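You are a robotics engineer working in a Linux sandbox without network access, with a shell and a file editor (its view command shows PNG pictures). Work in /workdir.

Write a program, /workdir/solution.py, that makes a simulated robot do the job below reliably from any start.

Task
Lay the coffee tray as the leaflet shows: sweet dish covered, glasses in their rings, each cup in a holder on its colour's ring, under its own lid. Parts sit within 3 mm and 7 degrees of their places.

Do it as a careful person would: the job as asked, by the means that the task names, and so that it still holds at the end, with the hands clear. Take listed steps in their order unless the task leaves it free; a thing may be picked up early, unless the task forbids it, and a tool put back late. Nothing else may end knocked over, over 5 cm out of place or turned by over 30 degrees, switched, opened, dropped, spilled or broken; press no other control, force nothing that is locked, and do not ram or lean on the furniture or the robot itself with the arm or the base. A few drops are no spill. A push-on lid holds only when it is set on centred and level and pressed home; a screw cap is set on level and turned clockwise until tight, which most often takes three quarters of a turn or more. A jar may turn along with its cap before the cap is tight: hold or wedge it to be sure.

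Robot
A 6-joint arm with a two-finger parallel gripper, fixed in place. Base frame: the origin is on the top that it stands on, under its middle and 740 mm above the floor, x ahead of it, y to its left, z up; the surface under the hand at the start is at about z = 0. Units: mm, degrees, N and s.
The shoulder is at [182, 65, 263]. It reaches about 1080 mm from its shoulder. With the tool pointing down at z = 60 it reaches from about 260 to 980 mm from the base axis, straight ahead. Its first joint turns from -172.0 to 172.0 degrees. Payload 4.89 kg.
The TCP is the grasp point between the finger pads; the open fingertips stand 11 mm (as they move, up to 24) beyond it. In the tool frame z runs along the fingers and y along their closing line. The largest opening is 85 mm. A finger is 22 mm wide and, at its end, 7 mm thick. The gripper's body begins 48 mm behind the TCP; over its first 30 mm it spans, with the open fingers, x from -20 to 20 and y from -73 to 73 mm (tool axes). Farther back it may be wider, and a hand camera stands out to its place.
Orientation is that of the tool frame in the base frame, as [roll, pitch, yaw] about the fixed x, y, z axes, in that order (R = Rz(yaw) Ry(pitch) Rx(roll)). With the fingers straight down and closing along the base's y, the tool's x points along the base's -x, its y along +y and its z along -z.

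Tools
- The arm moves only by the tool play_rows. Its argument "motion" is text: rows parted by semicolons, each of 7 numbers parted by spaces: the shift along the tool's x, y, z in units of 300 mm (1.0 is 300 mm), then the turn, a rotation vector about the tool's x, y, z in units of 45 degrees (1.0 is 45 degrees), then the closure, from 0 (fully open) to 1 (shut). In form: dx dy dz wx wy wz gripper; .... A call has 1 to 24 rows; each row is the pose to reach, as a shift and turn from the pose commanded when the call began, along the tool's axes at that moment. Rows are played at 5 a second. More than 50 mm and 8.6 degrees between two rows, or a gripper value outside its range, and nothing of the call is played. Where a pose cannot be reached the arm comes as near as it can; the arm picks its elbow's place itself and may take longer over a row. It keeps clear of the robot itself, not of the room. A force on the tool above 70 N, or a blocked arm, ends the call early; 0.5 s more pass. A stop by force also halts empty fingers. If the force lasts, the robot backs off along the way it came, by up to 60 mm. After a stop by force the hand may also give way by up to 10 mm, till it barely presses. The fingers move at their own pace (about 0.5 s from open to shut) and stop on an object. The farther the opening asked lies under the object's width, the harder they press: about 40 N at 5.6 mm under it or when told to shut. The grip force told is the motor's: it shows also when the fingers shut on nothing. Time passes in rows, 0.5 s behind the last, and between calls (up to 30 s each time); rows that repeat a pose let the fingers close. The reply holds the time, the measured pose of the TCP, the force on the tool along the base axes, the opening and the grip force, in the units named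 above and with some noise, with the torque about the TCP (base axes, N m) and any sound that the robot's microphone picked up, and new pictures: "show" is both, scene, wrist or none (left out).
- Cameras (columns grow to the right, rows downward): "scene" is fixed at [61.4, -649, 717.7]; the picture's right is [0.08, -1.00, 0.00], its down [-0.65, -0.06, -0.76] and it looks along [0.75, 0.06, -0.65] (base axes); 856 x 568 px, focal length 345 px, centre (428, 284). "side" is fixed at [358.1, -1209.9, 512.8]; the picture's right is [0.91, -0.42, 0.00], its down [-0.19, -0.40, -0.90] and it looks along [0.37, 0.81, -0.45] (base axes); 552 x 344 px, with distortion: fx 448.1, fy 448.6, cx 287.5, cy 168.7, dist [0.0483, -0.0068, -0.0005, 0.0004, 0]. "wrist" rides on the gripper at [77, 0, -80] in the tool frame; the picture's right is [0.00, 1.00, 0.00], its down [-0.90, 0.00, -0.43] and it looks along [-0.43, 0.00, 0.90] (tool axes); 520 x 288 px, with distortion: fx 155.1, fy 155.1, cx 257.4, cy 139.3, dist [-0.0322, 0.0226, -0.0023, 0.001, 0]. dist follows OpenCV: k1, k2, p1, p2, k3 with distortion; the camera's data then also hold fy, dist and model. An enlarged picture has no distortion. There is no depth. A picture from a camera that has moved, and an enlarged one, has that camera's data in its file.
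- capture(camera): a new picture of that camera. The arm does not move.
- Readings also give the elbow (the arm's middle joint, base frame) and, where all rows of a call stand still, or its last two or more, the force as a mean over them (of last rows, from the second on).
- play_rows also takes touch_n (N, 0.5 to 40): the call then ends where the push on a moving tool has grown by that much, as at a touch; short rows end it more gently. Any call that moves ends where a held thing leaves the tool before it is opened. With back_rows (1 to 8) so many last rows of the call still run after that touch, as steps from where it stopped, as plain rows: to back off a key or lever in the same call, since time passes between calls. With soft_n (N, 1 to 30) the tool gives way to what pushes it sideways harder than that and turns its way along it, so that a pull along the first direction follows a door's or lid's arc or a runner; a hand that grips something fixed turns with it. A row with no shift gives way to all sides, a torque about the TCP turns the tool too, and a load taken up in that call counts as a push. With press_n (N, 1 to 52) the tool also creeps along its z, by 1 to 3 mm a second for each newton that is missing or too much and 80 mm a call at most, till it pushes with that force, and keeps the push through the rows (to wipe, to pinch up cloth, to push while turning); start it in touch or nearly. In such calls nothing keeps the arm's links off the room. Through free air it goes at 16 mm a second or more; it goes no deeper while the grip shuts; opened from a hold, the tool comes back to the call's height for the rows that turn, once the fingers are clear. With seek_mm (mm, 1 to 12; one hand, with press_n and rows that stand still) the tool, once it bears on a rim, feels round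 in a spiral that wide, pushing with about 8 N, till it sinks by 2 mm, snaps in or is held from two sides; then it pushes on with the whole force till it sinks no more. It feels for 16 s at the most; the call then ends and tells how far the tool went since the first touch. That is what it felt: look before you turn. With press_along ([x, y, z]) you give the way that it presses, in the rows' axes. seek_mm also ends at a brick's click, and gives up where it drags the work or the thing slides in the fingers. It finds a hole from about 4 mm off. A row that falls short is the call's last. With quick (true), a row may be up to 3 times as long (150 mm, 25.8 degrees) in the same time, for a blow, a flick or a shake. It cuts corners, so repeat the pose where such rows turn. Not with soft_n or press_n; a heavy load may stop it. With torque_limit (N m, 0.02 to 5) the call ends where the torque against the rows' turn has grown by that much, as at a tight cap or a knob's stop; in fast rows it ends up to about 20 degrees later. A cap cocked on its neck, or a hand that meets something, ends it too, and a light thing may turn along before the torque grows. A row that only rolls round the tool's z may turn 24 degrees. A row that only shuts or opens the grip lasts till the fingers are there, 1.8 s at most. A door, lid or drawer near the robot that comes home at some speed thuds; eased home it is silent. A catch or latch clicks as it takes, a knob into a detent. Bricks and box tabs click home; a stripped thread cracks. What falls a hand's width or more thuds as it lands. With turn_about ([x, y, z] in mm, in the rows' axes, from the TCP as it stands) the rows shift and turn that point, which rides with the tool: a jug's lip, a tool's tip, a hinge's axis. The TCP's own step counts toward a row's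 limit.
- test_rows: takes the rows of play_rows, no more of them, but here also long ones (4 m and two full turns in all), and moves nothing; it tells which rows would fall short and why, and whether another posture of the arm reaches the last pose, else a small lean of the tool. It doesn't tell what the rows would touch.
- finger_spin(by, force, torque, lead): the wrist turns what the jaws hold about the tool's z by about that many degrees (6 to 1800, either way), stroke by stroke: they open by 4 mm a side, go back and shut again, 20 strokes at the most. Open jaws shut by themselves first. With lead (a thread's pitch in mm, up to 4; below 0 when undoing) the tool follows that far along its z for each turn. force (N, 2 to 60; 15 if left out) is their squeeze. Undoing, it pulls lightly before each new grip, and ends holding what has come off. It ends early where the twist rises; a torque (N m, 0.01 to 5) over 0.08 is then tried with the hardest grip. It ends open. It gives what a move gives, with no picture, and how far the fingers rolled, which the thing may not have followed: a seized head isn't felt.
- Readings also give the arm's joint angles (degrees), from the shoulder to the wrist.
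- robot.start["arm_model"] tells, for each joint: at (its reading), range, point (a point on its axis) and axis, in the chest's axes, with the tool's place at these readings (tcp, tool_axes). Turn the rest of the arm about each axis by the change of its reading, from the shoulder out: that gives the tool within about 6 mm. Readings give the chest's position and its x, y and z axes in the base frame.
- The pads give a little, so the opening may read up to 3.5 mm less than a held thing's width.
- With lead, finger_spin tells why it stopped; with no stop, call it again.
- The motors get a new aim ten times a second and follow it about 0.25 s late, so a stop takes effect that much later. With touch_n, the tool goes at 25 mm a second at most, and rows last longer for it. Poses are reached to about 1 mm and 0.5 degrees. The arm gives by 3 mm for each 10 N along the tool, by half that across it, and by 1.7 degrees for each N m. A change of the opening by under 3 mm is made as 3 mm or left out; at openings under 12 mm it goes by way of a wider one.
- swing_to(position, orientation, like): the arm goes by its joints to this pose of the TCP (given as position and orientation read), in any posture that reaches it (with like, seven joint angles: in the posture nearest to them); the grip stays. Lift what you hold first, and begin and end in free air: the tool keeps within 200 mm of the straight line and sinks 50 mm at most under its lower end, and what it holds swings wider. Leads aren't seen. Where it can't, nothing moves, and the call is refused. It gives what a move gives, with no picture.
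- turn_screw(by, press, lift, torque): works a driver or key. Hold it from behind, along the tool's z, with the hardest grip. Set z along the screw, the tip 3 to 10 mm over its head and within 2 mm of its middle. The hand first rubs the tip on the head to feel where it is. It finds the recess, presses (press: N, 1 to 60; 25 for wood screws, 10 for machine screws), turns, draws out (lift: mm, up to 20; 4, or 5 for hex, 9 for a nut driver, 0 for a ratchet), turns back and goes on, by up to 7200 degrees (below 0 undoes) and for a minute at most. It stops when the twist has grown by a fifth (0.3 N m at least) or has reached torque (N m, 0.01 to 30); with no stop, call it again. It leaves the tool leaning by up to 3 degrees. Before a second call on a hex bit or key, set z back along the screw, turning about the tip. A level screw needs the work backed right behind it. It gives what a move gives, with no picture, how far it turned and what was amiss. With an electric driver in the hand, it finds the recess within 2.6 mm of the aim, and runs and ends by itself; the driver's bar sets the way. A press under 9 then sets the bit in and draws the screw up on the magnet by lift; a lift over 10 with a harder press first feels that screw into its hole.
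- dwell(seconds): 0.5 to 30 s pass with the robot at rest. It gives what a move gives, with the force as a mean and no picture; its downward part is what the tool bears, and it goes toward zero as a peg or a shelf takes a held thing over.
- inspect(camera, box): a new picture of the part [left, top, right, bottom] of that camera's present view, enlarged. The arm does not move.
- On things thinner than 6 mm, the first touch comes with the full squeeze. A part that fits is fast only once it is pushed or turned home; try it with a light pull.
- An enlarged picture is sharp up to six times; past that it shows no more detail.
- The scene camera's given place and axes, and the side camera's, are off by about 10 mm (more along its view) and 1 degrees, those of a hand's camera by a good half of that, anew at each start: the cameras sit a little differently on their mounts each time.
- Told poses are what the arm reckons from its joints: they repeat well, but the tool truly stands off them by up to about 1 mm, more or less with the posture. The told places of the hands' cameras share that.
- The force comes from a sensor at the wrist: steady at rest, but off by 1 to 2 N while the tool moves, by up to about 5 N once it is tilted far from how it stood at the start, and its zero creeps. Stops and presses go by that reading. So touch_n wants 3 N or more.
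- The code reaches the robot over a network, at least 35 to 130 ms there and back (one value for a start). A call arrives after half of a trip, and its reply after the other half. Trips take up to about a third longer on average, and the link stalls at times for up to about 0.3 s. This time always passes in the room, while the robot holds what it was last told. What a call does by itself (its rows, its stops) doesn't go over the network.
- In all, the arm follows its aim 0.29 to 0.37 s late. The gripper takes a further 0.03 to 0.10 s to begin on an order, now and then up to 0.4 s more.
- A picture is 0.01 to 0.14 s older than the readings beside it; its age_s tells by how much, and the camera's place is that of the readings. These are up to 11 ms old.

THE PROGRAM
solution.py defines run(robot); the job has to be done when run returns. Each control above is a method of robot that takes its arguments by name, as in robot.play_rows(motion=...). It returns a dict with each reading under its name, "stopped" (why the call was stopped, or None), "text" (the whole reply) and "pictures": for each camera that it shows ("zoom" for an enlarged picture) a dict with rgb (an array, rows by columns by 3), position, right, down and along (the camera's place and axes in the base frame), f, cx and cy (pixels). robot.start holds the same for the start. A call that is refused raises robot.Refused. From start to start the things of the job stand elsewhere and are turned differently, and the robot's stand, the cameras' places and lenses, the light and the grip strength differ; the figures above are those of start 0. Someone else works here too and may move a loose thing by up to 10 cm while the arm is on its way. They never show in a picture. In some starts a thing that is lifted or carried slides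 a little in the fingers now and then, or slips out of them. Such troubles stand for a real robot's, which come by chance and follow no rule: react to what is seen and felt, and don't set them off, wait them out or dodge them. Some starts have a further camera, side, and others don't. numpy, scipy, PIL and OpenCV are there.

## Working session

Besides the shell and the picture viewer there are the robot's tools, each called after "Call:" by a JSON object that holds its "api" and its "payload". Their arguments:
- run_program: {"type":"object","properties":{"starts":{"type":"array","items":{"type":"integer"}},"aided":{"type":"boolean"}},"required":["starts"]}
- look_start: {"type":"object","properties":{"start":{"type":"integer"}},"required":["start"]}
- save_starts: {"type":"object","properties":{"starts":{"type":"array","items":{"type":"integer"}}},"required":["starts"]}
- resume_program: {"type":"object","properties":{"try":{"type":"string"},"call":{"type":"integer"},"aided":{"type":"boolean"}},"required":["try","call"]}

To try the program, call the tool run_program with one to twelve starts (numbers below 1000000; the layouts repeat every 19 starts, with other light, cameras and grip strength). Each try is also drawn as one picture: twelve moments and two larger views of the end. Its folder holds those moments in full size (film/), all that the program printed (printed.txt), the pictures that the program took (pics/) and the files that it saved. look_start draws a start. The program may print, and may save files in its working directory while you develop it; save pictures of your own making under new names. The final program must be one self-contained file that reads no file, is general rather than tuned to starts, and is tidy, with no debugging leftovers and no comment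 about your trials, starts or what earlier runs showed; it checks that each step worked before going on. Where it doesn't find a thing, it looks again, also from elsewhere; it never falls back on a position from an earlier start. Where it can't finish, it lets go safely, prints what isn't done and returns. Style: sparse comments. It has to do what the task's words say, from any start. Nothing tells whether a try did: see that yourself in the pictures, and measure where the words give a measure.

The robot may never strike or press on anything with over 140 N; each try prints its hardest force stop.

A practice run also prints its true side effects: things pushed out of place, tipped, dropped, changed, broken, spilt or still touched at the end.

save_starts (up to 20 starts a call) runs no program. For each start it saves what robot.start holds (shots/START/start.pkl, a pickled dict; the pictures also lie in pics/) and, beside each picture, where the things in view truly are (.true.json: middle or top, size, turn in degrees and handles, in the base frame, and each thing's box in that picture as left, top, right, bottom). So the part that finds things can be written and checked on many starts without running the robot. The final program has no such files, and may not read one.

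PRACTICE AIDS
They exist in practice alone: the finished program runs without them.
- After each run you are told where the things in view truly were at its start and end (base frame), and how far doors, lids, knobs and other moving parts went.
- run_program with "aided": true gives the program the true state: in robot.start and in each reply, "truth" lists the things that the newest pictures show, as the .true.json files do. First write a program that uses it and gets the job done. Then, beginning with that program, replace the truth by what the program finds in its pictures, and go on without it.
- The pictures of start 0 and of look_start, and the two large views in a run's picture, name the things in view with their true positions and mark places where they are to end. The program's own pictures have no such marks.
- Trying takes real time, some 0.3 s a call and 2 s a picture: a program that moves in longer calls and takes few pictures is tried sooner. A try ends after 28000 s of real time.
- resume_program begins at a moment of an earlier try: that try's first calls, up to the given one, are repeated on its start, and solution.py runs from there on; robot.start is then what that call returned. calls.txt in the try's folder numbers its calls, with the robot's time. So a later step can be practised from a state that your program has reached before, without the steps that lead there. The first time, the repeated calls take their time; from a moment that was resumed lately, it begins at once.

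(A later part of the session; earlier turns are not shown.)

```bash
cd /workdir; cat src/e_find.py src/e_plan.py src/f_eyes.py
```

```text
from d_see import *  # DEV


# ---------------------------------------------------------------- finding the parts

LOG = []  # DEV
def unhidden(points, eye, others):
    """Which of the points no other part hides from the eye."""
    keep = np.ones(len(points), bool)
    for other in others:
        way = eye - points.mean(0)
        along = np.clip(dot(other.middle - points.mean(0), way) / dot(way, way), 0, 1)
        if not other.shape.clear and norm(points.mean(0) + along * way - other.middle) < 80:
            frame = other.frame
            keep &= ~other.shape.hides(frame.local(points), frame.local(eye), last=130)
    return keep


def coded(view, points, tangents, step):
    """Edge codes for contour points, shortened where the points crowd in the picture."""
    pixels = view.pixels(points)
    code = edge_code(view.pixels(points + .1 * tangents) - pixels)
    near = np.exp(-cdist(pixels, pixels, 'sqeuclidean') / (.6 * step * view.scale(points.mean(0))) ** 2)
    return code / (near * np.maximum(code @ code.T, 0)).sum(1, keepdims=True)


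def outline(part, view, step, others=()):
    """The part's contour as far as this view shows it: points, their edge codes, and the share shown."""
    frame = part.frame
    points, tangents = part.shape.contour(frame.local(view.eye), step)
    points, tangents = frame.world(points), tangents @ frame.R.T
    keep = view.shows(points) & unhidden(points, view.eye, others)
    return points[keep], coded(view, points, tangents, step)[keep], keep.mean()


def showing(views, point, margin):
    """The views that show, in some detail, what lies within `margin` of the point."""
    around = point + margin * np.vstack([np.zeros(3), compass(np.arange(0, 360, 45.))])
    return [v for v in views if v.f > .7 * norm(point - v.eye) and v.shows(around).any()]


def fit(part, views, spread, axes=np.eye(3), pivot=None, others=(), passes=2, step=2.5, tries=120):
    """The part, moved onto the edges of the views. `spread`: how far it may shift along and turn about the axes."""
    spread = np.array(spread, float)
    views = showing(views, part.middle, part.shape.radius)
    for _ in range(passes):
        seen = [(v, *outline(part, v, step, others)) for v in views]
        seen = [s[:3] for s in seen if s[3] > .12]
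        if not seen:
            return replace(part, match=0.)
        centre = part.middle if pivot is None else pivot
        count = sum(norm(code).sum() for _, _, code in seen) + 40 / step

        def moved(q):
            return Pose(centre + q[..., :3] @ axes.T, turn(q[..., 3:] @ axes.T))

        def score(q, sigma):
            blur, motion = .45 * max(sigma[:3].max(), sigma[3:].max() * .4), moved(q)
            return sum(dot(sample(v.edges(min(blur, 3.) * v.scale(centre)), v.pixels(motion.world(points - centre))),
                           code).sum(1) for v, points, code in seen) / count

        best = climb(score, spread, 7, tries)
        part = replace(part.carried(Pose(centre, np.eye(3)), moved(best)), match=score(best[None], 0 * spread)[0])
        spread = np.minimum(spread, [1.2] * 3 + [2.5] * 3)
    return part


def resting(part, room):
    """The part, lowered or raised onto the floor under it."""
    if part.tilt < 3:
        return replace(part, foot=part.foot * [1, 1, 0] + room.floor(part.foot) * Z)
    hull = part.hull
    return replace(part, foot=part.foot + (room.floor(hull) - hull[:, 2]).max() * Z)


def peaks(scores, size, least, most):
    """Indices of the highest local peaks."""
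    at = np.argwhere((scores == ndimage.maximum_filter(scores, size)) & (scores > least))
    return [tuple(k) for k in at[np.argsort(-scores[tuple(at.T)])[:most]]]


def upright_guesses(views, room, frame, half, kinds):
    """Places where the rim of an upright part shows."""
    step, guesses = 1.5, []
    for kind, floor in product(kinds, (BOARD_Z + 1, 0)):
        radius, height = SHAPES[kind].rim
        points = plane(frame, half, step, floor + height)
        votes, seen = np.zeros((2,) + points.shape[:2], np.float32)
        for view in views:
            shown = np.argwhere(view.shows(points[::8, ::8]) & (view.f > .7 * norm(points[::8, ::8] - view.eye)))
            if len(shown) > 8:
                (j0, i0), (j1, i1) = np.maximum(8 * shown.min(0) - 24, 0), 8 * shown.max(0) + 24
                v, s = circle_votes(*view.on_plane(points[j0:j1, i0:i1]), radius / step, 1.)
                votes[j0:j1, i0:i1] += v
                seen[j0:j1, i0:i1] += s
        votes = votes / (seen + .4) * (abs(room.floor(points) - floor) < 6)
        guesses += [resting(Part(kind, points[k], Z, match=votes[k]), room) for k in peaks(votes, 13, .2, 30)]
    return guesses


def paint_strength(hues):
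    return (hues - WOOD) @ unit(np.array(list(PAINTS.values())) - WOOD).T


def looks_like(hues, stuff, kind):
    if stuff == 'paint':
        return paint_strength(hues).max(-1) > (.42 if kind == 'lid' else .22)
    return norm(hues - GOLD) < .25 if stuff == 'gold' else norm(hues - GREY) < .3


def standing_out(views, room, points, kind):
    """Which points, in most views that show them, have a hue of this kind of part and not the floor's."""
    shown = np.array([v.shows(points) & (v.f > .7 * norm(points - v.eye)) for v in views])
    hues = np.array([sample(v.soft_hues, v.pixels(points)) for v in views])
    odd = np.any([looks_like(hues, stuff, '') for stuff in SHAPES[kind].stuffs], 0)
    floors = room.floor(points)
    for floor in np.unique(floors[shown.any(0)]):
        here = floors == floor
        odd[:, here] &= norm(hues[:, here] - np.median(hues[shown & here], 0)) > .075
    return (odd & shown).sum(0) > .6 * shown.sum(0)


def lying_guesses(views, room, middles, kind):
    """Toppled parts, with their middles at some of these points, whose contours show best."""
    shape, guesses = SHAPES[kind], []
    squares = np.unique(middles[:, :2] // 70, axis=0, return_inverse=True)[1].ravel()
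    for group in (middles[squares == k] for k in np.unique(squares)):
        near, best = showing(views, group.mean(0), 30), []
        for tilt, yaw in product(shape.rests, range(0, 360, 15)):
            axis = turn(tilt * compass(yaw)) @ Z
            part = Part(kind, group.mean(0) - axis * shape.height / 2, axis)
            frame, hull, shifts = part.frame, part.hull, group - part.middle
            hull = hull[np.argsort(hull[:, 2])[:24]] + shifts[:, None]
            shifts[:, 2] += (room.floor(hull) - hull[..., 2]).max(1)
            total, count = np.zeros(len(group)), 15
            for view in near:
                points, tangents = shape.template(frame.local(view.eye))
                points = frame.world(points)
                code, pixels = coded(view, points, tangents @ frame.R.T, 6), view.pixels(points + shifts[:, None])
                total += np.einsum('pnk,nk->p', sample(view.edges(1.5 * view.scale(part.foot)), pixels), code)
                count = count + sample(view.free, pixels) @ norm(code)
            k = np.argmax(total / count)
            best.append(replace(part, foot=part.foot + shifts[k], match=(total / count)[k]))
        guesses += sorted(best, key=lambda p: -p.match)[:4]
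    return sorted(guesses, key=lambda p: -p.match)


def tint(part, views, stuff, others=()):
    """The typical hue of the part's faces of this stuff; None if they don't show."""
    samples = [np.zeros((0, 2))]
    for view in showing(views, part.middle, part.shape.radius):
        points = part.frame.world(part.shape.surface(part.frame.local(view.eye), stuff))
        if len(points):
            points = points[view.shows(points) & unhidden(points, view.eye, others)]
        if len(points):
            samples.append(view.hues(points))
    samples = np.vstack(samples)
    if stuff == 'paint':  # glaze seen at a slant mirrors the table
        samples = samples[np.argsort(norm(samples - WOOD))[int(.6 * len(samples)):]]
    return np.median(samples, 0) if len(samples) > 5 else None


def judged(part, views, others=()):
    """The part with its colour, and with a lower match where it hasn't the look of its kind."""
    part = replace(part)
    for stuff in part.shape.stuffs:
        hue = tint(part, views, stuff, others)
        if hue is not None:
            part.match *= 1 if looks_like(hue, stuff, part.kind) else .6
            if stuff == 'paint':
                part.colour = list(PAINTS)[paint_strength(hue).argmax()]
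    return part


def sure(part):
    return part.match > (.39 if part.shape.clear else .48) * (1 if part.tilt < 8 else .82)


def apart(a, b):
    return min(a.gap(b.at(np.arange(4, b.shape.height, 4.)[:, None])).min(), b.gap(a.middle)) > 6


def lacking(parts):
    """How many of each sort are not among these parts."""
    return Counter(SET) - Counter((p.kind, p.colour) for p in parts)


def search_parts(views, room, centre, half, doubted=()):
    """Parts of the set within `half` of `centre`, besides the known ones. Doubted sightings count for less."""
    frame, known, found = Pose(centre, room.tray.R), room.parts, []

    def admit(candidates):
        for part in candidates:
            if part.match > .25 and all(apart(part, other) for other in known + found):
                part = judged(part, views, known + found)
                part.match *= .88 ** sum(d.kind == part.kind and norm(d.middle - part.middle) < 6
                                         and angle(d.axis, part.axis) < 15 for d in doubted)
                yield part

    def keep(candidates):
        for part in sorted(admit(candidates), key=lambda p: -p.match):
            if sure(part) and lacking(known + found)[part.kind, part.colour] \
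                    and all(apart(part, other) for other in known + found):
                found.append(part)

    def kinds():
        return sorted({kind for kind, _ in lacking(known + found)})

    guesses = [g for g in upright_guesses(views, room, frame, half, kinds()) if all(apart(g, k) for k in known)]
    keep([fit(g, views, (2, 2, 0, 0, 0, 0), others=known, passes=1, step=4, tries=48) for g in guesses])
    middles = plane(frame, half, 4, 0).reshape(-1, 3)
    middles[:, 2] = room.floor(middles) + 22
    for kind in kinds():
        likely = standing_out(views, room, middles, kind) & (room.fixed_gap(middles) > 10)
        for part in known + found:
            likely &= part.gap(middles) > 12
        guesses = lying_guesses(views, room, middles[likely], kind)[:24]
        LOG.append((kind, int(likely.sum()), guesses))  # DEV
        keep([fit(g, views, (3, 3, 1.5, 5, 5, 7), others=known + found, step=4) for g in guesses])
    return found
from e_find import *  # DEV


# ---------------------------------------------------------------- planning a move

SQUEEZE, STAND_OFF = 8., 85.


@dataclass
class Hold:
    """A way to hold a part: where it then sits in the tool's frame, and how wide it is there."""
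    part: Part
    width: float
    opening: float
    lean: float
    cost: float

    @property
    def contact(self):
        """The point of the part's axis that lies between the pads."""
        return self.part.at(np.clip(dot((fingertip(self.width) - 8) * Z - self.part.foot, self.part.axis),
                                    0, self.part.shape.height))

    @property
    def load(self):
        """Points round the part, and round where it would be after a slide."""
        return np.vstack([self.part.hull, self.part.hull + 14 * Z])

    def poses(self, part, yaws):
        """Poses of the hand with which the held part lies as this one does."""
        R = part.frame.R @ turn(np.multiply.outer(yaws, Z)) @ self.part.frame.R.T
        return Pose(part.foot - R @ self.part.foot, R)

    def pose_near(self, part, hand):
        """Of those poses, the one that is turned least from this."""
        axis = hand.R @ self.part.axis
        R = turn(unit(np.cross(axis, part.axis)) * angle(axis, part.axis)) @ hand.R
        return Pose(part.foot - R @ self.part.foot, R)


def holds(part):
    shape = part.shape
    grips = [(shape.grip_z, shape.grip_depth, 0), (shape.grip_z, .6 * shape.grip_depth, 1.5)]
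    leans = span(42, 7)
    if part.tilt > 45:
        top = shape.rim[1]
        grips = [(top - 6, 9, 0), (top - 6, 5, 1), (top / 2, 9, 2), (4, 6, 4)] if top > 20 else grips + [(top, 7, 2)]
        leans = span(130, 10)
    heights = np.arange(0, shape.height, .5)
    radii = np.interp(heights, shape.outer[1:, 1], shape.outer[1:, 0])
    found = []
    for (height, depth, cost), lean in product(grips, leans):
        axis = hand_pose(0., lean).T @ Z
        x, _, z = ((heights - height)[:, None] * axis).T
        width = 2 * radii[(abs(x) <= 11) & (z <= depth) & (z > depth - 36)].max()
        held = replace(part, foot=(fingertip(width) - depth) * Z - height * axis, axis=axis)
        cost += abs(lean) / (7 if part.tilt < 45 else 25) + .5 * (lean < 0)
        found += [Hold(held, width, width + slack, lean, cost + extra) for slack, extra in ((14, 0), (7, 5))]
    return sorted(found, key=lambda hold: hold.cost)


def approaches(room, part, hold, hand):
    """Poses in which the open hand can reach or leave the part, best first, and the gaps that they leave."""
    poses, opening = hold.poses(part, np.arange(0, 360, 10.)), hold.opening
    gaps, bare = np.full(len(poses), 99.), room.changed(without=part)
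    stages = [(room, -back, 0) for back in (0, 12, 30, 55, STAND_OFF)] + [(bare, 0, up) for up in (20, 50, 90)]
    for scene, along, up in stages:
        ok = gaps > 1.5
        if ok.any():
            gaps[ok] = np.minimum(gaps[ok], scene.clearance(poses[ok].backed(-along).shifted(up * Z), opening))
    ok = gaps > 1.5
    if not ok.any():
        return []
    poses, gaps = poses[ok], gaps[ok]
    roomy = np.minimum(bare.clearance(poses, opening + 8), 16)
    joints = solve_arm(poses)[0]
    awkward = abs(joints[:, 5] - solve_arm(Pose.join([hand]))[0][0, 5]) / 90 + np.maximum(abs(joints[:, 5]) - 120, 0) / 15
    merit = 1.5 * np.minimum(gaps, 4) + .4 * roomy - awkward - np.maximum(40 - joints[:, 2], 0) / 10
    return [(merit[k], poses[k]) for k in np.argsort(-merit)]


def free_spots(room, part):
    """Places on the board where the part can be set down for a while: upright, then lying."""
    points = room.board.world(np.c_[grid(span(BOARD_HALF[0] - 32, 12), span(BOARD_HALF[1] - 32, 12))] @ np.eye(2, 3))
    points[:, 2] = BOARD_Z
    space = room.outside(room.tray, TRAY_HALF, points)
    for other in room.parts:
        if other is not part:
            space = np.minimum(space, norm((points - other.middle)[:, :2]) - 32)
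    merit = np.minimum(space, 75) - np.maximum(abs(norm(points) - 650) - 150, 0) / 4 - norm(points - part.foot) / 40
    merit[(space < 38) | (norm(points - part.foot) < 40)] = -np.inf
    spots = []
    while len(spots) < 5 and merit.max() > -np.inf:
        spots.append(points[merit.argmax()])
        merit[norm(points - spots[-1]) < 70] = -np.inf
    yield from (replace(part, foot=spot, axis=Z) for spot in spots)
    for spot, yaw in product(spots[:2] if part.tilt > 45 else (), (0, 180, 90, 270)):
        axis = turn(min(part.shape.rests, key=lambda rest: abs(rest - part.tilt)) * compass(heading(room.board.R[:, 0]) + yaw)) @ Z
        yield resting(replace(part, foot=spot - axis * part.shape.height / 2, axis=axis), room)


@dataclass
class Plan:
    hold: Hold
    take: Pose
    target: Part
    put: Pose


def plan_move(room, hand, part, targets):
    """The best way to bring the part to the first of the targets that it can be brought to."""
    bare = room.changed(without=part)
    options, takes = holds(part), {}
    for target, steepest in targets:
        best = None
        for k, hold in enumerate(options):
            if abs(hold.lean) > steepest or best and best[0] > 22 - hold.cost:
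                continue
            if k not in takes:
                takes[k] = approaches(room, part, hold, hand)
            puts = takes[k] and approaches(bare.changed(adding=target), target, hold, takes[k][0][1])
            for (a, take), (b, put) in sorted(product(takes[k][:3], puts[:3]), key=lambda t: -t[0][0] - t[1][0])[:4]:
                if best and a + b - hold.cost <= best[0]:
                    break
                if bare.route(take.shifted(20 * Z), put.shifted(60 * Z), hold.width, hold.load):
                    best = a + b - hold.cost, Plan(hold, take, target, put)
        if best:
            return best[1]
    return None
from e_plan import *  # DEV


# ---------------------------------------------------------------- looking

OVERHEAD = 400.


class Eyes:
    """Takes the hand's camera where it is wanted, and pictures from there."""

    def __init__(self, robot, arm, room):
        self.robot, self.arm, self.room = robot, arm, room
        self.lens = robot.start['pictures']['wrist']
        self.size = np.array(self.lens['rgb'].shape[1::-1])
        told = View(self.lens).told
        self.told = Pose(arm.pose.local(told.p), arm.pose.R.T @ told.R)
        self.mount = np.zeros(6)
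        self.log = []  # DEV

    def picture(self, box=None):
        box = [0, 0, *self.size] if box is None else box
        reply = self.robot.inspect(camera='wrist', box=[int(v) for v in box])
        return View(reply['pictures']['zoom'], self.mount, self.arm.pose, self.arm.width)

    def close_up(self, points, margin):
        """An enlarged picture of these points and `margin` mm round them."""
        camera = Pose(self.told.world(self.mount[:3]), self.told.R @ turn(self.mount[3:]))
        d = camera.local(self.arm.pose.local(np.reshape(points, (-1, 3))))
        depth = np.maximum(d[:, 2:], 40)
        pixels = d[:, :2] / depth * self.lens['f'] + [self.lens['cx'], self.lens['cy']]
        reach = margin * norm(d)[:, None] * self.lens['f'] / depth ** 2
        first, last = (pixels - reach).min(0), (pixels + reach).max(0)
        centre, half = np.clip((first + last) / 2, 25, self.size - 25), np.maximum((last - first) / 2, 24)
        return self.picture([*np.maximum(centre - half, 0), *np.minimum(centre + half, self.size)])

    def tiles(self):
        """The part of the view that the gripper leaves free, in four enlarged pictures."""
        w, h = self.size
        return [self.picture([x * w, y * h, (x + .39) * w, (y + .39) * h]) for x in (.13, .48) for y in (0, .33)]

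    def travel(self, goal, load=None):
        corners = self.room.route(self.arm.aim, goal, self.arm.opening, load)
        if corners:
            self.arm.follow(corners[1:])
        return bool(corners)

    def stand_at(self, eye, yaw, lean):
        """Brings the camera to `eye`, or as near to that as the arm can."""
        options = grid(span(60, 20), span(30, 10), np.arange(0, 241, 30.), [0, 50, 120])
        options = options[np.argsort(abs(options) @ [.5, 1.5, 1, 1], kind='stable')]
        R = hand_pose(yaw + options[:, 0], lean + options[:, 1])
        inward = unit((SHOULDER - eye) * [1, 1, 0])
        poses = Pose(eye + options[:, 2:3] * inward + options[:, 3:] * Z - R @ self.told.p, R)
        clear = np.flatnonzero((self.room.clearance(poses, self.arm.opening) > 15) & (poses.p[:, 2] > 135))
        return any(self.travel(poses[k]) for k in clear[:4])

    def rise(self):
        if self.arm.aim.p[2] < OVERHEAD:
            self.arm.follow([self.arm.aim.shifted((OVERHEAD - self.arm.aim.p[2]) * Z)])

    def tray_guesses(self):
        """Rough places of the tray: by the fixed camera, then by the hand's from all round."""
        def scene():
            return View(self.robot.capture(camera='scene')['pictures']['scene'])

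        yield search_tray([scene()], SHOULDER, 1100)
        for yaw in (-30, 30, -90, 90):
            if self.stand_at(SHOULDER * X + 450 * compass(yaw) + (OVERHEAD + 80) * Z, yaw, 0):
                yield search_tray([self.picture()], self.arm.pose.p, 600)
                yield search_tray([scene()], SHOULDER, 1100)

    def find_tray(self):
        self.rise()
        for score, guess in self.tray_guesses():
            yaw = heading(guess.p)
            if score < .22 or not self.stand_at(guess.p * [1, 1, 0] + (OVERHEAD + 80) * Z, yaw, -10):
                continue
            view = self.close_up(guess.p, 190)
            score, tray = search_tray([view], guess.p, 240)
            if score > .25:
                both = [align_tray(view, Pose(tray.p, turn(flip * Z) @ tray.R), (5, 5, 12, 1.5)) for flip in (0, 180)]
                paints = [norm(ring_paints([view], a)) for a in both]
                return both[np.argmax([p[:4].sum() - p[4:].sum() for p in paints])], view
        raise Trouble('the tray was not found')

    def find_tray_again(self):
        tray, view = self.find_tray()
        tray, _, _ = adjust(sight_rings(view, tray), tray, self.mount)
        return Pose(np.r_[tray.p[:2], TRAY_Z], tray.R)

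    def set_up(self):
        """Finds the tray, the camera's true place on the hand, the leaflet and the board."""
        room = self.room
        tray, view = self.find_tray()
        sightings = sight_rings(view, tray)
        tray, self.mount, _ = adjust(sightings, tray, self.mount)
        away = heading(-tray.R[:, 1])
        overviews = []
        for u, v, swing in ((-130, 210, -15), (130, 130, 15)):
            if self.stand_at(tray.world([u, v, OVERHEAD + 110]), away + swing, -22):
                overviews.append(self.picture())
        room.leaflet = search_leaflet(overviews, tray)[1]
        room.tray = tray
        for u, height, swing, lean in ((-100, 250, 0, -15), (100, 250, 0, -15), (60, 230, 80, -22),
                                       (-60, 230, -80, -22), (60, 220, -80, 10), (0, 190, 0, 0)):
            back = height * np.tan(np.radians(lean + 14)) * compass(away + swing)
            if self.stand_at(tray.world([u, -30, height]) - back, away + swing, lean):
                view = self.close_up(tray.world([u / 3, 0, 0]), 135)
                sightings += sight_rings(view, align_tray(view, tray, (4, 4, 5, .5)))
                tray, self.mount, miss = adjust(sightings, tray, self.mount)
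                self.log.append((len(sightings), *tray.p, heading(tray.R[:, 0]), *self.mount, miss))  # DEV
        for view in overviews:
            view.set_mount(self.mount)
        score, room.leaflet = search_leaflet(overviews, tray)
        self.leaflet_score = score  # DEV
        room.tray = Pose(np.r_[tray.p[:2], TRAY_Z], tray.R)
        return list({id(view): view for view, _, _ in sightings}.values())

    def survey(self):
        """Pictures of the whole board and of the table beside it."""
        tray = self.room.tray
        away = heading(-tray.R[:, 1])
        stations = [(60, 40, 0, -15), (180, -60, 0, 0), (330, -70, 90, -10), (400, 170, 0, -10), (300, 130, 90, -10)]
        views = []
        for side, (u, v, swing, lean) in product((-1, 1), stations):
            if self.stand_at(tray.world([side * u, v, 290]), away + side * swing, lean):
                views += self.tiles()
        return views

    def look_round(self, point):
        """Pictures of what lies round the point, from two sides."""
        views = []
        for swing in (-45, 45):
            yaw = heading(point) + swing
            if self.stand_at(point * [1, 1, 0] - 40 * compass(yaw) + 310 * Z, yaw, -10):
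                views += self.tiles()
        return views
```

```bash
cd /workdir; cat src/g_job.py; cat dev/rec.py dev/shown.py dev/load.py dev/tplan.py dev/tfind.py
```

```text
from f_eyes import *  # DEV


# ---------------------------------------------------------------- the job

ON_TOP = {'cover': 29.6, 'cup': 13., 'lid': 42.}
STEEPEST = 30
TRIES_A_PLACE = 10


@dataclass(eq=False)
class Place:
    """Where a part belongs: in a ring, or on the part of the place below."""
    kind: str
    colour: str
    ring: int
    below: 'Place' = None

    @property
    def column(self):
        return (self.below.column if self.below else []) + [self]


def seated(part, goal):
    return norm((part.middle - goal.middle)[:2]) < 2.6 and abs(part.foot[2] - goal.foot[2]) < 2.2 \
        and angle(part.axis, goal.axis) < 5


class Job:
    def __init__(self, robot):
        self.arm, self.room = Arm(robot), Room()
        self.eyes = Eyes(robot, self.arm, self.room)
        self.places, self.rings, self.doubted = [], [], []
        self.held = None

    def note(self, *words, **data):  # DEV
        pass  # DEV

    def begin(self):
        room = self.room
        views = self.eyes.set_up()
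        self.lay_out_rings()
        ridges = [ring.at(RING_Z) + RING_RADII[0] * compass(np.arange(0, 360, 6.)) for ring in self.rings[:4]]
        hues = np.array([np.median(np.vstack([v.hues(ridge) for v in views if v.shows(ridge).all()]), 0)
                         for ridge in ridges])
        colours = min(permutations(PAINTS), key=lambda order: norm(hues - [PAINTS[c] for c in order]).sum())
        dish = Place('dish', '', 8)
        holders = [Place('holder', '', k) for k in range(4)]
        cups = [Place('cup', colour, below.ring, below) for colour, below in zip(colours, holders)]
        self.places = [dish, Place('cover', '', 8, dish)] + [Place('glass', '', k) for k in range(4, 8)] \
            + holders + cups + [Place('lid', below.colour, below.ring, below) for below in cups]
        views = self.eyes.survey()
        room.board = search_board(views, room.tray)
        self.take_stock(views)

    def lay_out_rings(self):
        self.rings = [Part(f'{kind} ring', self.room.tray.world(centre * [1, 1, 0]), Z)
                      for kind, centre in zip(['holder'] * 4 + ['glass'] * 4 + ['dish'], RINGS)]

    # ------------------------------------------------------------ what is where

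    def seat(self, place):
        """What the part of this place rests in, or would."""
        return self.occupant(place.below) or self.goal(place.below) if place.below else self.rings[place.ring]

    def goal(self, place):
        return Part(place.kind, self.seat(place).at(ON_TOP.get(place.kind, 0)), Z, place.colour)

    def occupant(self, place):
        goal = self.goal(place)
        return next((p for p in self.room.parts if p.name == goal.name and seated(p, goal)), None)

    def loose(self):
        laid = [self.occupant(place) for place in self.places]
        return [part for part in self.room.parts if part not in laid]

    def others(self, part):
        return self.room.changed(without=part).parts

    def replace_part(self, old, new):
        self.room.parts = self.room.changed(old, new).parts
        return new

    def covered(self, part):
        return any(part is self.occupant(p.below) and self.occupant(p) for p in self.places if p.below)

    def take_stock(self, views, centre=None):
        """Brings the list of parts up to date with these views."""
        room = self.room
        for place in reversed(self.places):
            if place.below and lacking(room.parts)[place.kind, place.colour] and self.occupant(place.below):
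                seen = judged(fit(self.goal(place), views, (1.5, 1.5, 2, 4, 4, 0)), views)
                if sure(seen) and seen.colour == place.colour:
                    room.parts.append(seen)
        for part in sorted(room.parts, key=lambda p: -p.foot[2]):
            shown = sum(outline(part, v, 5, self.others(part))[2] for v in showing(views, part.middle, 10))
            if shown > .6 and not self.covered(part):
                seen = self.refit(part, views)
                self.replace_part(part, seen if sure(judged(seen, views, self.others(part))) else None)
        centre, half = (room.board.world([0, 60, 0]), BOARD_HALF + [100, 90]) if centre is None else (centre, (190, 190))
        room.parts += search_parts(views, room, centre, half, self.doubted)
        self.note('stock', len(room.parts), dict(lacking(room.parts)), views=views)  # DEV

    def check_tray(self, views):
        """Finds the tray anew if its empty rings aren't where they were."""
        room = self.room
        empty = [r for r in self.rings if showing(views, r.foot, 0) and all(p.gap(r.foot[None]) > 25 for p in room.parts)]
        found = [sure(fit(ring, views, (1.5, 1.5, 0, 0, 0, 0), others=room.parts)) for ring in empty]
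        if len(found) > 1 and sum(found) < len(found) / 3:
            before, loose = room.tray, self.loose()
            room.tray = self.eyes.find_tray_again()
            room.parts = [p if p in loose else p.carried(before, room.tray) for p in room.parts]
            self.lay_out_rings()

    def refit(self, part, views, reach=2.):
        """The part as these views show it, taken to stand as before if that fits about as well."""
        others = self.others(part)
        if part.tilt < 3:
            level = fit(part, views, (reach, reach, 0, 0, 0, 0), others=others)
            free = fit(level, views, (1, 1, 1.5, 3, 3, 0), others=others)
            self.note('  refit', level.match, free.match, free.middle - level.middle, free.tilt)  # DEV
            return free if free.match > level.match + .05 and not seated(free, level) else level
        return fit(part, views, (reach, reach, 1, 2, 2, 4), others=others)

    def look_at(self, part):
        """The part as a close picture shows it now."""
        view = self.eyes.close_up(part.hull, 9)
        seen = self.refit(part, [view])
        self.note('look', part.name, seen.foot - part.foot, seen.tilt, seen.match, views=[view], parts=[part, seen])  # DEV
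        if not sure(judged(seen, [view], self.others(part))):
            self.replace_part(part, None)
            self.doubted.append(part)
            raise Trouble(f'the {part.name} is not where it was', part.middle)
        return self.replace_part(part, seen)

    def look_at_held(self):
        """Corrects where the held part is thought to sit, as it may have slid or turned in the fingers."""
        hand, hold = self.arm.pose, self.held
        part = hold.part.placed(hand)
        view = self.eyes.close_up(hand.world(hold.load), 8)
        options = dict(axes=hand.R, pivot=hand.world(hold.contact), others=self.room.parts)
        near = fit(part, [view], (1.2, .7, 0, 0, 0, 0), **options)
        grip = Pose(options['pivot'], hand.R)
        slid = [part.carried(grip, Pose(grip.p + slide * way, grip.R @ turn(pitch * Y)))
                for slide, way, pitch in product(range(0, 22, 3), (-Z, hand.R[:, 2]), (-14, 0, 14)) if near.match < .6]
        rough = [fit(p, [view], (1.8, .7, 1.5, 1, 5, 1), passes=1, step=4, **options) for p in slid]
        free = fit(max(rough + [near], key=lambda p: p.match), [view], (1, .5, 1, 1, 2, 1), **options)
        seen = free if free.match > near.match + .07 else near
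        self.note('held', (near.within(hand).foot - hold.part.foot), near.match, 'free', free.within(hand).foot - hold.part.foot,  # DEV
                  angle(free.axis, part.axis), free.match, views=[view], parts=[part, near, free])  # DEV
        if sure(seen):
            self.held = replace(hold, part=seen.within(hand))
        return self.held.part.placed(hand)

    def find_seat(self, place):
        seat, held = self.seat(place), self.held.part.placed(self.arm.pose)
        view = self.eyes.close_up(seat.hull, 7)
        seen = fit(seat, [view], (1.2, 1.2, 0, 0, 0, 0), others=self.others(seat) + [held])
        self.note('seat', seat.name, seen.foot - seat.foot, seen.match, views=[view], parts=[seat, seen])  # DEV
        if not sure(seen):
            raise Trouble(f'the {seat.name} is not where it was', seat.foot)
        if place.below:
            self.replace_part(seat, seen)
        else:
            self.rings[place.ring] = seen

    # ------------------------------------------------------------ taking and setting down

    def go(self, pose):
        if not self.eyes.travel(pose, self.held.load if self.held else None):
            raise Trouble('there is no clear way')
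        self.check_grip()

    def check_grip(self):
        if self.held and self.arm.width < self.arm.opening + 1.5:
            point, name, self.held = self.arm.pose.p, self.held.part.name, None
            raise Trouble(f'the {name} slipped out', point)

    def take(self, part, plan):
        arm, hold, take = self.arm, plan.hold, plan.take
        arm.opening = hold.opening
        self.go(take.backed(STAND_OFF))
        for back in (25 + max(0, -hold.part.hull[:, 2].min()), 0):
            seen = self.look_at(part)
            if norm(seen.middle - part.middle) > 3.5 or angle(seen.axis, part.axis) > 8:
                raise Trouble(f'the {part.name} has moved')
            part, take = seen, hold.pose_near(seen, take)
            arm.follow([take.backed(arm.aim.local(take.p)[2])])
            stopped = arm.feel([(take.backed(back), 5.)], 6) if not back else arm.follow([take.backed(back)], 30)
            if stopped:
                raise Trouble(f'something is in the way to the {part.name}', part.middle)
        hand = arm.pose
        arm.grip(hold.width - SQUEEZE)
        self.note('grip', hold.width, arm.width, arm.reading['grip_force'], arm.reading['wrist_force'])  # DEV
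        if not hold.width - SQUEEZE + 1.5 < arm.width < hold.width + 3:
            raise Trouble(f'the {part.name} is not between the fingers', part.middle)
        held = part.within(hand)
        centred = held.foot - Y * held.at(dot(hold.contact - held.foot, held.axis))[1]
        self.held = replace(hold, part=replace(held, foot=centred))
        self.replace_part(part, None)
        arm.follow([arm.aim.shifted(20 * Z)], 10)
        self.check_grip()

    def set_down(self, target, put, place=None):
        arm, room = self.arm, self.room
        top = max([target.foot[2] + 5] + [p.hull[:, 2].max() for p in room.parts if p.gap(target.hull).min() < 3])
        above = (top + 40 - target.foot[2]) * Z
        aside = -unit(put.R[:, 0] * [1, 1, 0]) * np.clip(24 + 60 * put.R[2, 0], 0, 50) if place else 0
        self.go(put.shifted(above + aside))
        for _ in range(3):
            self.look_at_held()
            if place:
                self.find_seat(place)
                target = self.goal(place)
            put = self.held.pose_near(target, put)
            if room.clearance(Pose.join([put, put.shifted(above / 2)]), arm.width).min() < -1:
                raise Trouble(f'there is no room for the hand to set the {target.name} down')
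            arm.follow([put.shifted(above - 16 * Z)], 20)
            part = self.feel_for_seat(target, put, 2. if place else 5.)
            if part:
                return self.release(replace(part, foot=np.r_[part.foot[:2], target.foot[2]], axis=target.axis))
            arm.follow([arm.aim.shifted(above - (arm.aim.p - put.p) * Z), put.shifted(above + aside)], 15)
        raise Trouble(f'the {target.name} does not sit', target.foot)

    def feel_for_seat(self, target, put, tolerance):
        """Lowers the part till it stands at its seat's height; each touch on the rim rules some places out."""
        arm = self.arm
        offsets = grid(span(4, .25), span(4, .25), [0])
        odds, offset = np.exp(-.5 * norm(offsets / .9) ** 2), np.zeros(3)
        for _ in range(5):
            aim = put.shifted(offset)
            touched = arm.feel([(aim.shifted(7 * Z), 4.), (aim.shifted(-5 * Z), 1.)], 4)
            self.check_grip()
            expected, part = self.held.part.placed(arm.pose), self.look_at_held()
            miss = part.foot - target.foot
            self.note('touch', bool(touched), miss, arm.reading['wrist_force'])  # DEV
            if touched and miss[2] < tolerance and angle(part.axis, target.axis) < 6:
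                return part
            if not touched or miss[2] > 9 or norm(part.foot - expected.foot) > 2:
                break
            odds *= np.where(norm((offsets - miss)[:, :2]) < 1.2, .08, 1)
            offset = offsets[np.argmax(np.exp(-cdist(offsets, offsets, 'sqeuclidean')) @ odds)]
            arm.follow([arm.aim.shifted(3 * Z), put.shifted(offset + max(miss[2] + 3, 8) * Z)])
        return None

    def release(self, part):
        arm = self.arm
        arm.grip(self.held.opening)
        self.held = None
        self.room.parts.append(part)
        arm.follow([arm.aim.backed(25)], 12)
        arm.follow([arm.aim.backed(45)])
        return self.look_at(part)

    def park(self):
        """Sets what is held on a free spot of the board, or else down where it is."""
        arm = self.arm
        for spot in free_spots(self.room, self.held.part.placed(arm.pose)):
            for _, put in approaches(self.room.changed(adding=spot), spot, self.held, arm.aim)[:2]:
                try:
                    return self.set_down(spot, put)
                except Trouble as trouble:
                    if not self.held:
                        raise
                    print(trouble.args[0])
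        arm.feel([(arm.aim.shifted(-arm.aim.p[2] * Z), 4.)], 4)
        return self.release(self.held.part.placed(arm.pose))

    # ------------------------------------------------------------ the order of the work

    def move(self, parts, place=None):
        """Brings one of the parts to the place, or else to a free spot. False if there is no way to."""
        for part in parts:
            targets = [(self.goal(place), STEEPEST)] if place else ((s, 180) for s in free_spots(self.room, part))
            plan = plan_move(self.room, self.arm.aim, part, targets)
            if plan:
                self.note('\nMOVE', part.name, part.foot, part.tilt, 'lean', plan.hold.lean, 'cost', plan.hold.cost, bool(place))  # DEV
                self.take(part, plan)
                self.set_down(plan.target, plan.put, place)
                return True
        return False

    def step(self, place):
        """Fills the place, or makes one move that leads there."""
        goal, loose = self.goal(place), self.loose()
        parts = sorted((p for p in loose if p.name == goal.name), key=lambda p: norm(p.foot - goal.foot) + 20 * p.tilt)
        if not parts:
            raise Trouble(f'no {goal.name} is to be seen')
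        if self.move([p for p in loose if p is not parts[0] and p.gap(goal.hull).min() < 4]):
            return

        def nearness(other):
            return min(other.gap(p.hull).min() for p in (parts[0], goal))

        neighbours = sorted((p for p in loose if p not in parts and nearness(p) < 60), key=nearness)
        if not (self.move(parts, place) or self.move(parts) or self.move(neighbours)):
            raise Trouble(f'there is no way to take the {goal.name}', parts[0].middle)

    def let_go(self):
        """Leaves the hand empty, open and drawn back."""
        arm = self.arm
        self.check_grip()
        if self.held:
            self.park()
        elif arm.aim.p[2] < OVERHEAD / 2:
            arm.grip(max(arm.opening, arm.width + 10 * (arm.reading['grip_force'] > 1)))
            arm.follow([arm.aim.backed(40)], 15)

    def recover(self, points):
        """Frees the hand and looks round the points where something went wrong."""
        for _ in range(3):
            try:
                self.let_go()
                while points:
                    views = self.eyes.look_round(points[-1])
                    self.check_tray(views)
                    self.take_stock(views, points.pop())
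                if lacking(self.room.parts):
                    self.take_stock(self.eyes.survey())
                return
            except Trouble as trouble:
                print(trouble.args[0])
                points += trouble.args[1:]

    def undone(self):
        return [place for place in self.places if not all(map(self.occupant, place.column))]

    def lay(self):
        self.begin()
        tries = Counter()
        for _ in range(4):
            while open_places := [p for p in self.undone() if all(tries[q] < TRIES_A_PLACE for q in p.column)]:
                tries[open_places[0]] += 1
                try:
                    self.step(open_places[0])
                except Trouble as trouble:
                    print(trouble.args[0])
                    self.note('TROUBLE', trouble.args[0])  # DEV
                    self.recover(list(trouble.args[1:]))
            undone = self.undone()
            self.recover([self.room.tray.p])
            if self.undone() == undone:
                return


def run(robot):
    job = Job(robot)
    try:
        job.lay()
    except (Trouble, robot.Refused) as trouble:
        print('stopped:', trouble.args[0])
        with suppress(Trouble, robot.Refused):
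            job.let_go()
    with suppress(Trouble, robot.Refused):
        job.eyes.rise()
    undone = [job.goal(place).name for place in job.undone()] if job.places else ['everything']
    print('not done: ' + ', '.join(undone) if undone else 'the tray is laid')
import pickle,time,numpy as np,cv2
class Rec:
    def __init__(s,robot):
        s.robot=robot; s.start=robot.start; s.Refused=robot.Refused; s.n=0; s.truth=robot.start.get('truth'); s.t=0; s.last=robot.start
    def __getattr__(s,name):
        f=getattr(s.robot,name)
        def call(**k):
            r=f(**k); s.n+=1; s.truth=r.get('truth',s.truth); s.t=r.get('time',s.t)
            if 'position' in r: s.last=r
            if name=='play_rows':
                extra=[l for l in r['text'].split('\n') if not l.startswith(('time','position','orientation','wrist_force','ft_torque','grip_','joint','elbow','chest','truth','mean force')) and 'as much as was asked' not in l and l.strip()]
                if extra: s.log('!!',s.n,' | '.join(extra)[:300],r['position'],r['wrist_force'],r['grip_width'])
            return r
        return call
    def log(s,*a): print(*a,file=open('log.txt','a'))
def pack(v):
    return dict(png=cv2.imencode('.png',v.rgb)[1],position=v.told.p,right=v.told.R[:,0],down=v.told.R[:,1],along=v.told.R[:,2],f=v.f,cx=v.centre[0]+.5,cy=v.centre[1]+.5,hand=(v.hand.p,v.hand.R) if v.hand else None,opening=v.opening)
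def unpack(d,mount):
    from d_see import View,Pose
    return View(dict(d,rgb=cv2.imdecode(d['png'],1)),mount,Pose(*d['hand']) if d['hand'] else None,d['opening'])
def fmt(w):
    if isinstance(w,(float,np.floating)): return '%.2f'%w
    if isinstance(w,(np.ndarray,list)): return '['+' '.join('%.1f'%x for x in np.ravel(w))+']'
    return str(w)
def instrument(job,robot):
    def note(*words,views=(),parts=()):
        robot.log(*[fmt(w) for w in words],f'#{robot.n} t{robot.t:.0f}')
        if views or words[0].endswith('MOVE'):
            with open('notes.pkl','ab') as f:
                pickle.dump(dict(words=words,n=robot.n,views=[pack(v) for v in views],parts=parts,room=job.room,mount=job.eyes.mount,held=job.held,rings=job.rings,truth=robot.truth,places=job.places),f)
    job.note=note
def notes(folder):
    out=[]
    with open(folder+'/notes.pkl','rb') as f:
        while True:
            try: out.append(pickle.load(f))
            except EOFError: return out
def revive(job,n):
    job.room.__dict__.update(n['room'].__dict__); job.eyes.mount=n['mount']; job.held=n['held']; job.rings=n['rings']; job.places=n['places']
def resumed(robot,folder,call):
    from g_job import Job
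    robot=Rec(robot)
    robot.start=dict(robot.start,pictures={'wrist':robot.capture(camera='wrist')['pictures']['wrist']}); robot.n=call
    job=Job(robot); instrument(job,robot)
    N=notes('/workdir/runs/'+folder)
    revive(job,min(N,key=lambda n:abs(n['n']-call-.4)))
    if job.held: job.arm.opening=job.held.width-8
    return robot,job
import sys; sys.path[:0]=['/workdir/dev']
from load import *
def overlay(n,k=-1,scale=1.):
    v=unpack(n['views'][0],n['mount']); im=cv2.resize(v.rgb[...,::-1],None,fx=scale,fy=scale,interpolation=cv2.INTER_CUBIC)
    if n['parts'] and k is not None:
        p=n['parts'][k]; others=[o for o in n['room'].parts if norm(o.middle-n['parts'][0].middle)>1]
        for x,y in (v.pixels(outline(p,v,3,others)[0])+.5)*scale-.5: cv2.circle(im,(int(x*8),int(y*8)),6,(255,0,255),-1,cv2.LINE_AA,3)
    cv2.putText(im,f"{n['n']} {n['words'][0]}",(3,14),0,.5,(0,255,0),1); return im
if __name__=='__main__':
    N={n['n']:n for n in notes(sys.argv[1]) if n['views']}
    cv2.imwrite('/tmp/m.png',mont([overlay(N[int(a)],-1,float(sys.argv[3])) for a in sys.argv[4:]],int(sys.argv[2])))
import sys; sys.path[:0]=['/workdir/src','/workdir/dev']
from g_job import *; from rec import *; from mont import mont
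np.set_printoptions(suppress=True,precision=2,linewidth=200)
STARTS=[0,1,4,7,8,9,11,14,15,16]
def load(s,key='views'):
    d=pickle.load(open(f'/workdir/runs/006_start{s}/survey.pkl','rb'))
    room=Room(); room.tray=Pose(*d['tray']); room.leaflet=Pose(*d['leaflet']); room.board=Pose(*d['board'])
    return d,room,[unpack(v,d['mount']) for v in d[key]]
def kind_of(n):
    return 'holder' if 'holder' in n else 'lid' if 'lid' in n else 'cup' if 'porcelain' in n else 'glass' if 'glass' in n else None
def truth_at(d,p,key='truth'):
    T=[t for t in d[key] if kind_of(t['name'])]
    t=min(T,key=lambda t:norm(np.array(t['centre'])[:2]-p[:2])); return t,np.array(t['centre'])-p
def draw(view,parts,col=(0,255,0),step=1.5):
    im=view.rgb[...,::-1].copy()
    for p in parts:
        pts=outline(p,view,step)[0]
        for x,y in view.pixels(pts): cv2.circle(im,(int(round(x*4)),int(round(y*4))),2,col,-1,cv2.LINE_AA,2)
    return im
import sys; sys.path[:0]=['/workdir/dev']
from load import *
cv2.setNumThreads(1)
for s in map(int,sys.argv[1:]):
    P,r=pickle.load(open(f'/tmp/parts{s}.pkl','rb')); room=Room(r.tray,r.board,r.leaflet,P)
    hand=Pose(room.tray.p+300*Z,hand_pose(0.,0.)); tray=room.tray; out=[]
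    ring=lambda k:tray.world(RINGS[k]*[1,1,0])
    order=[('dish','',8,0),('cover','',8,29.1)]+[('glass','',k,0) for k in range(4,8)]+[('holder','',k,0) for k in range(4)]+[('cup',c,k,11.3) for k,c in enumerate(PAINTS)]+[('lid',c,k,54.2) for k,c in enumerate(PAINTS)]
    done=[]; T=time.time()
    for kind,c,k,lift in order:
        for attempt in range(4):
            C=sorted([p for p in room.parts if p.kind==kind and p.colour==c and p not in done],key=lambda p:(p.tilt>8,norm(p.foot-ring(k))))
            p=C[0]; goal=replace(p,foot=ring(k)+lift*Z,axis=Z); t=time.time()
            from itertools import chain
            pl=plan_move(room,hand,p,chain([(goal,30)],((x,180) for x in free_spots(room,p))))
            if pl is None: out.append(f'{p.name} FAIL'); break
            if pl.hold.lean or pl.target is not goal or pl.hold.cost: out.append(f"{p.name}(t{p.tilt:.0f}) lean {pl.hold.lean:.0f} c{pl.hold.cost:.1f}"+('' if pl.target is goal else f' ->spot t{pl.target.tilt:.0f}')+(f' {time.time()-t:.0f}s' if time.time()-t>3 else ''))
            room=room.changed(p,pl.target); hand=pl.put
            if pl.target is goal: done.append(goal); break
    print(s,'%.0fs'%(time.time()-T),'; '.join(out),flush=True)
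import sys; sys.path[:0]=['/workdir/dev']
from load import *
cv2.setNumThreads(1)
for s in map(int,sys.argv[1:]):
    LOG.clear(); d,room,views=load(s)
    room.board=search_board(views,room.tray)
    t=time.time(); P=search_parts(views,room,room.tray.world([0,35,0]),(530,250),[]); t=time.time()-t
    pickle.dump((P,room),open(f'/tmp/parts{s}.pkl','wb'))
    bad=[]
    for p in P:
        tt,e=truth_at(d,p.middle)
        ok=norm(e)<20
        if p.tilt>3 and p.kind=='glass' or ok and (norm(e)>2.8 or kind_of(tt['name'])!=p.kind or p.colour not in tt['name']):
            bad.append(f"{p.name} m{p.match:.2f} tilt {p.tilt:.0f} "+(f"[{tt['name']} {tt['tilt']} {e.round(1)}]" if ok else ''))
    print(s,len(P),'%.0fs'%t,'lack',dict(lacking(P)),bad,[(k,n,[i for i,g in enumerate(G) if any(norm(g.middle-p.middle)<8 and g.axis@p.axis>.9 for p in P)]) for k,n,G in LOG],'min',{k:round(float(min([p.match for p in P if p.kind==k and p.tilt<3]+[1])),2) for k in SHAPES},flush=True)
```

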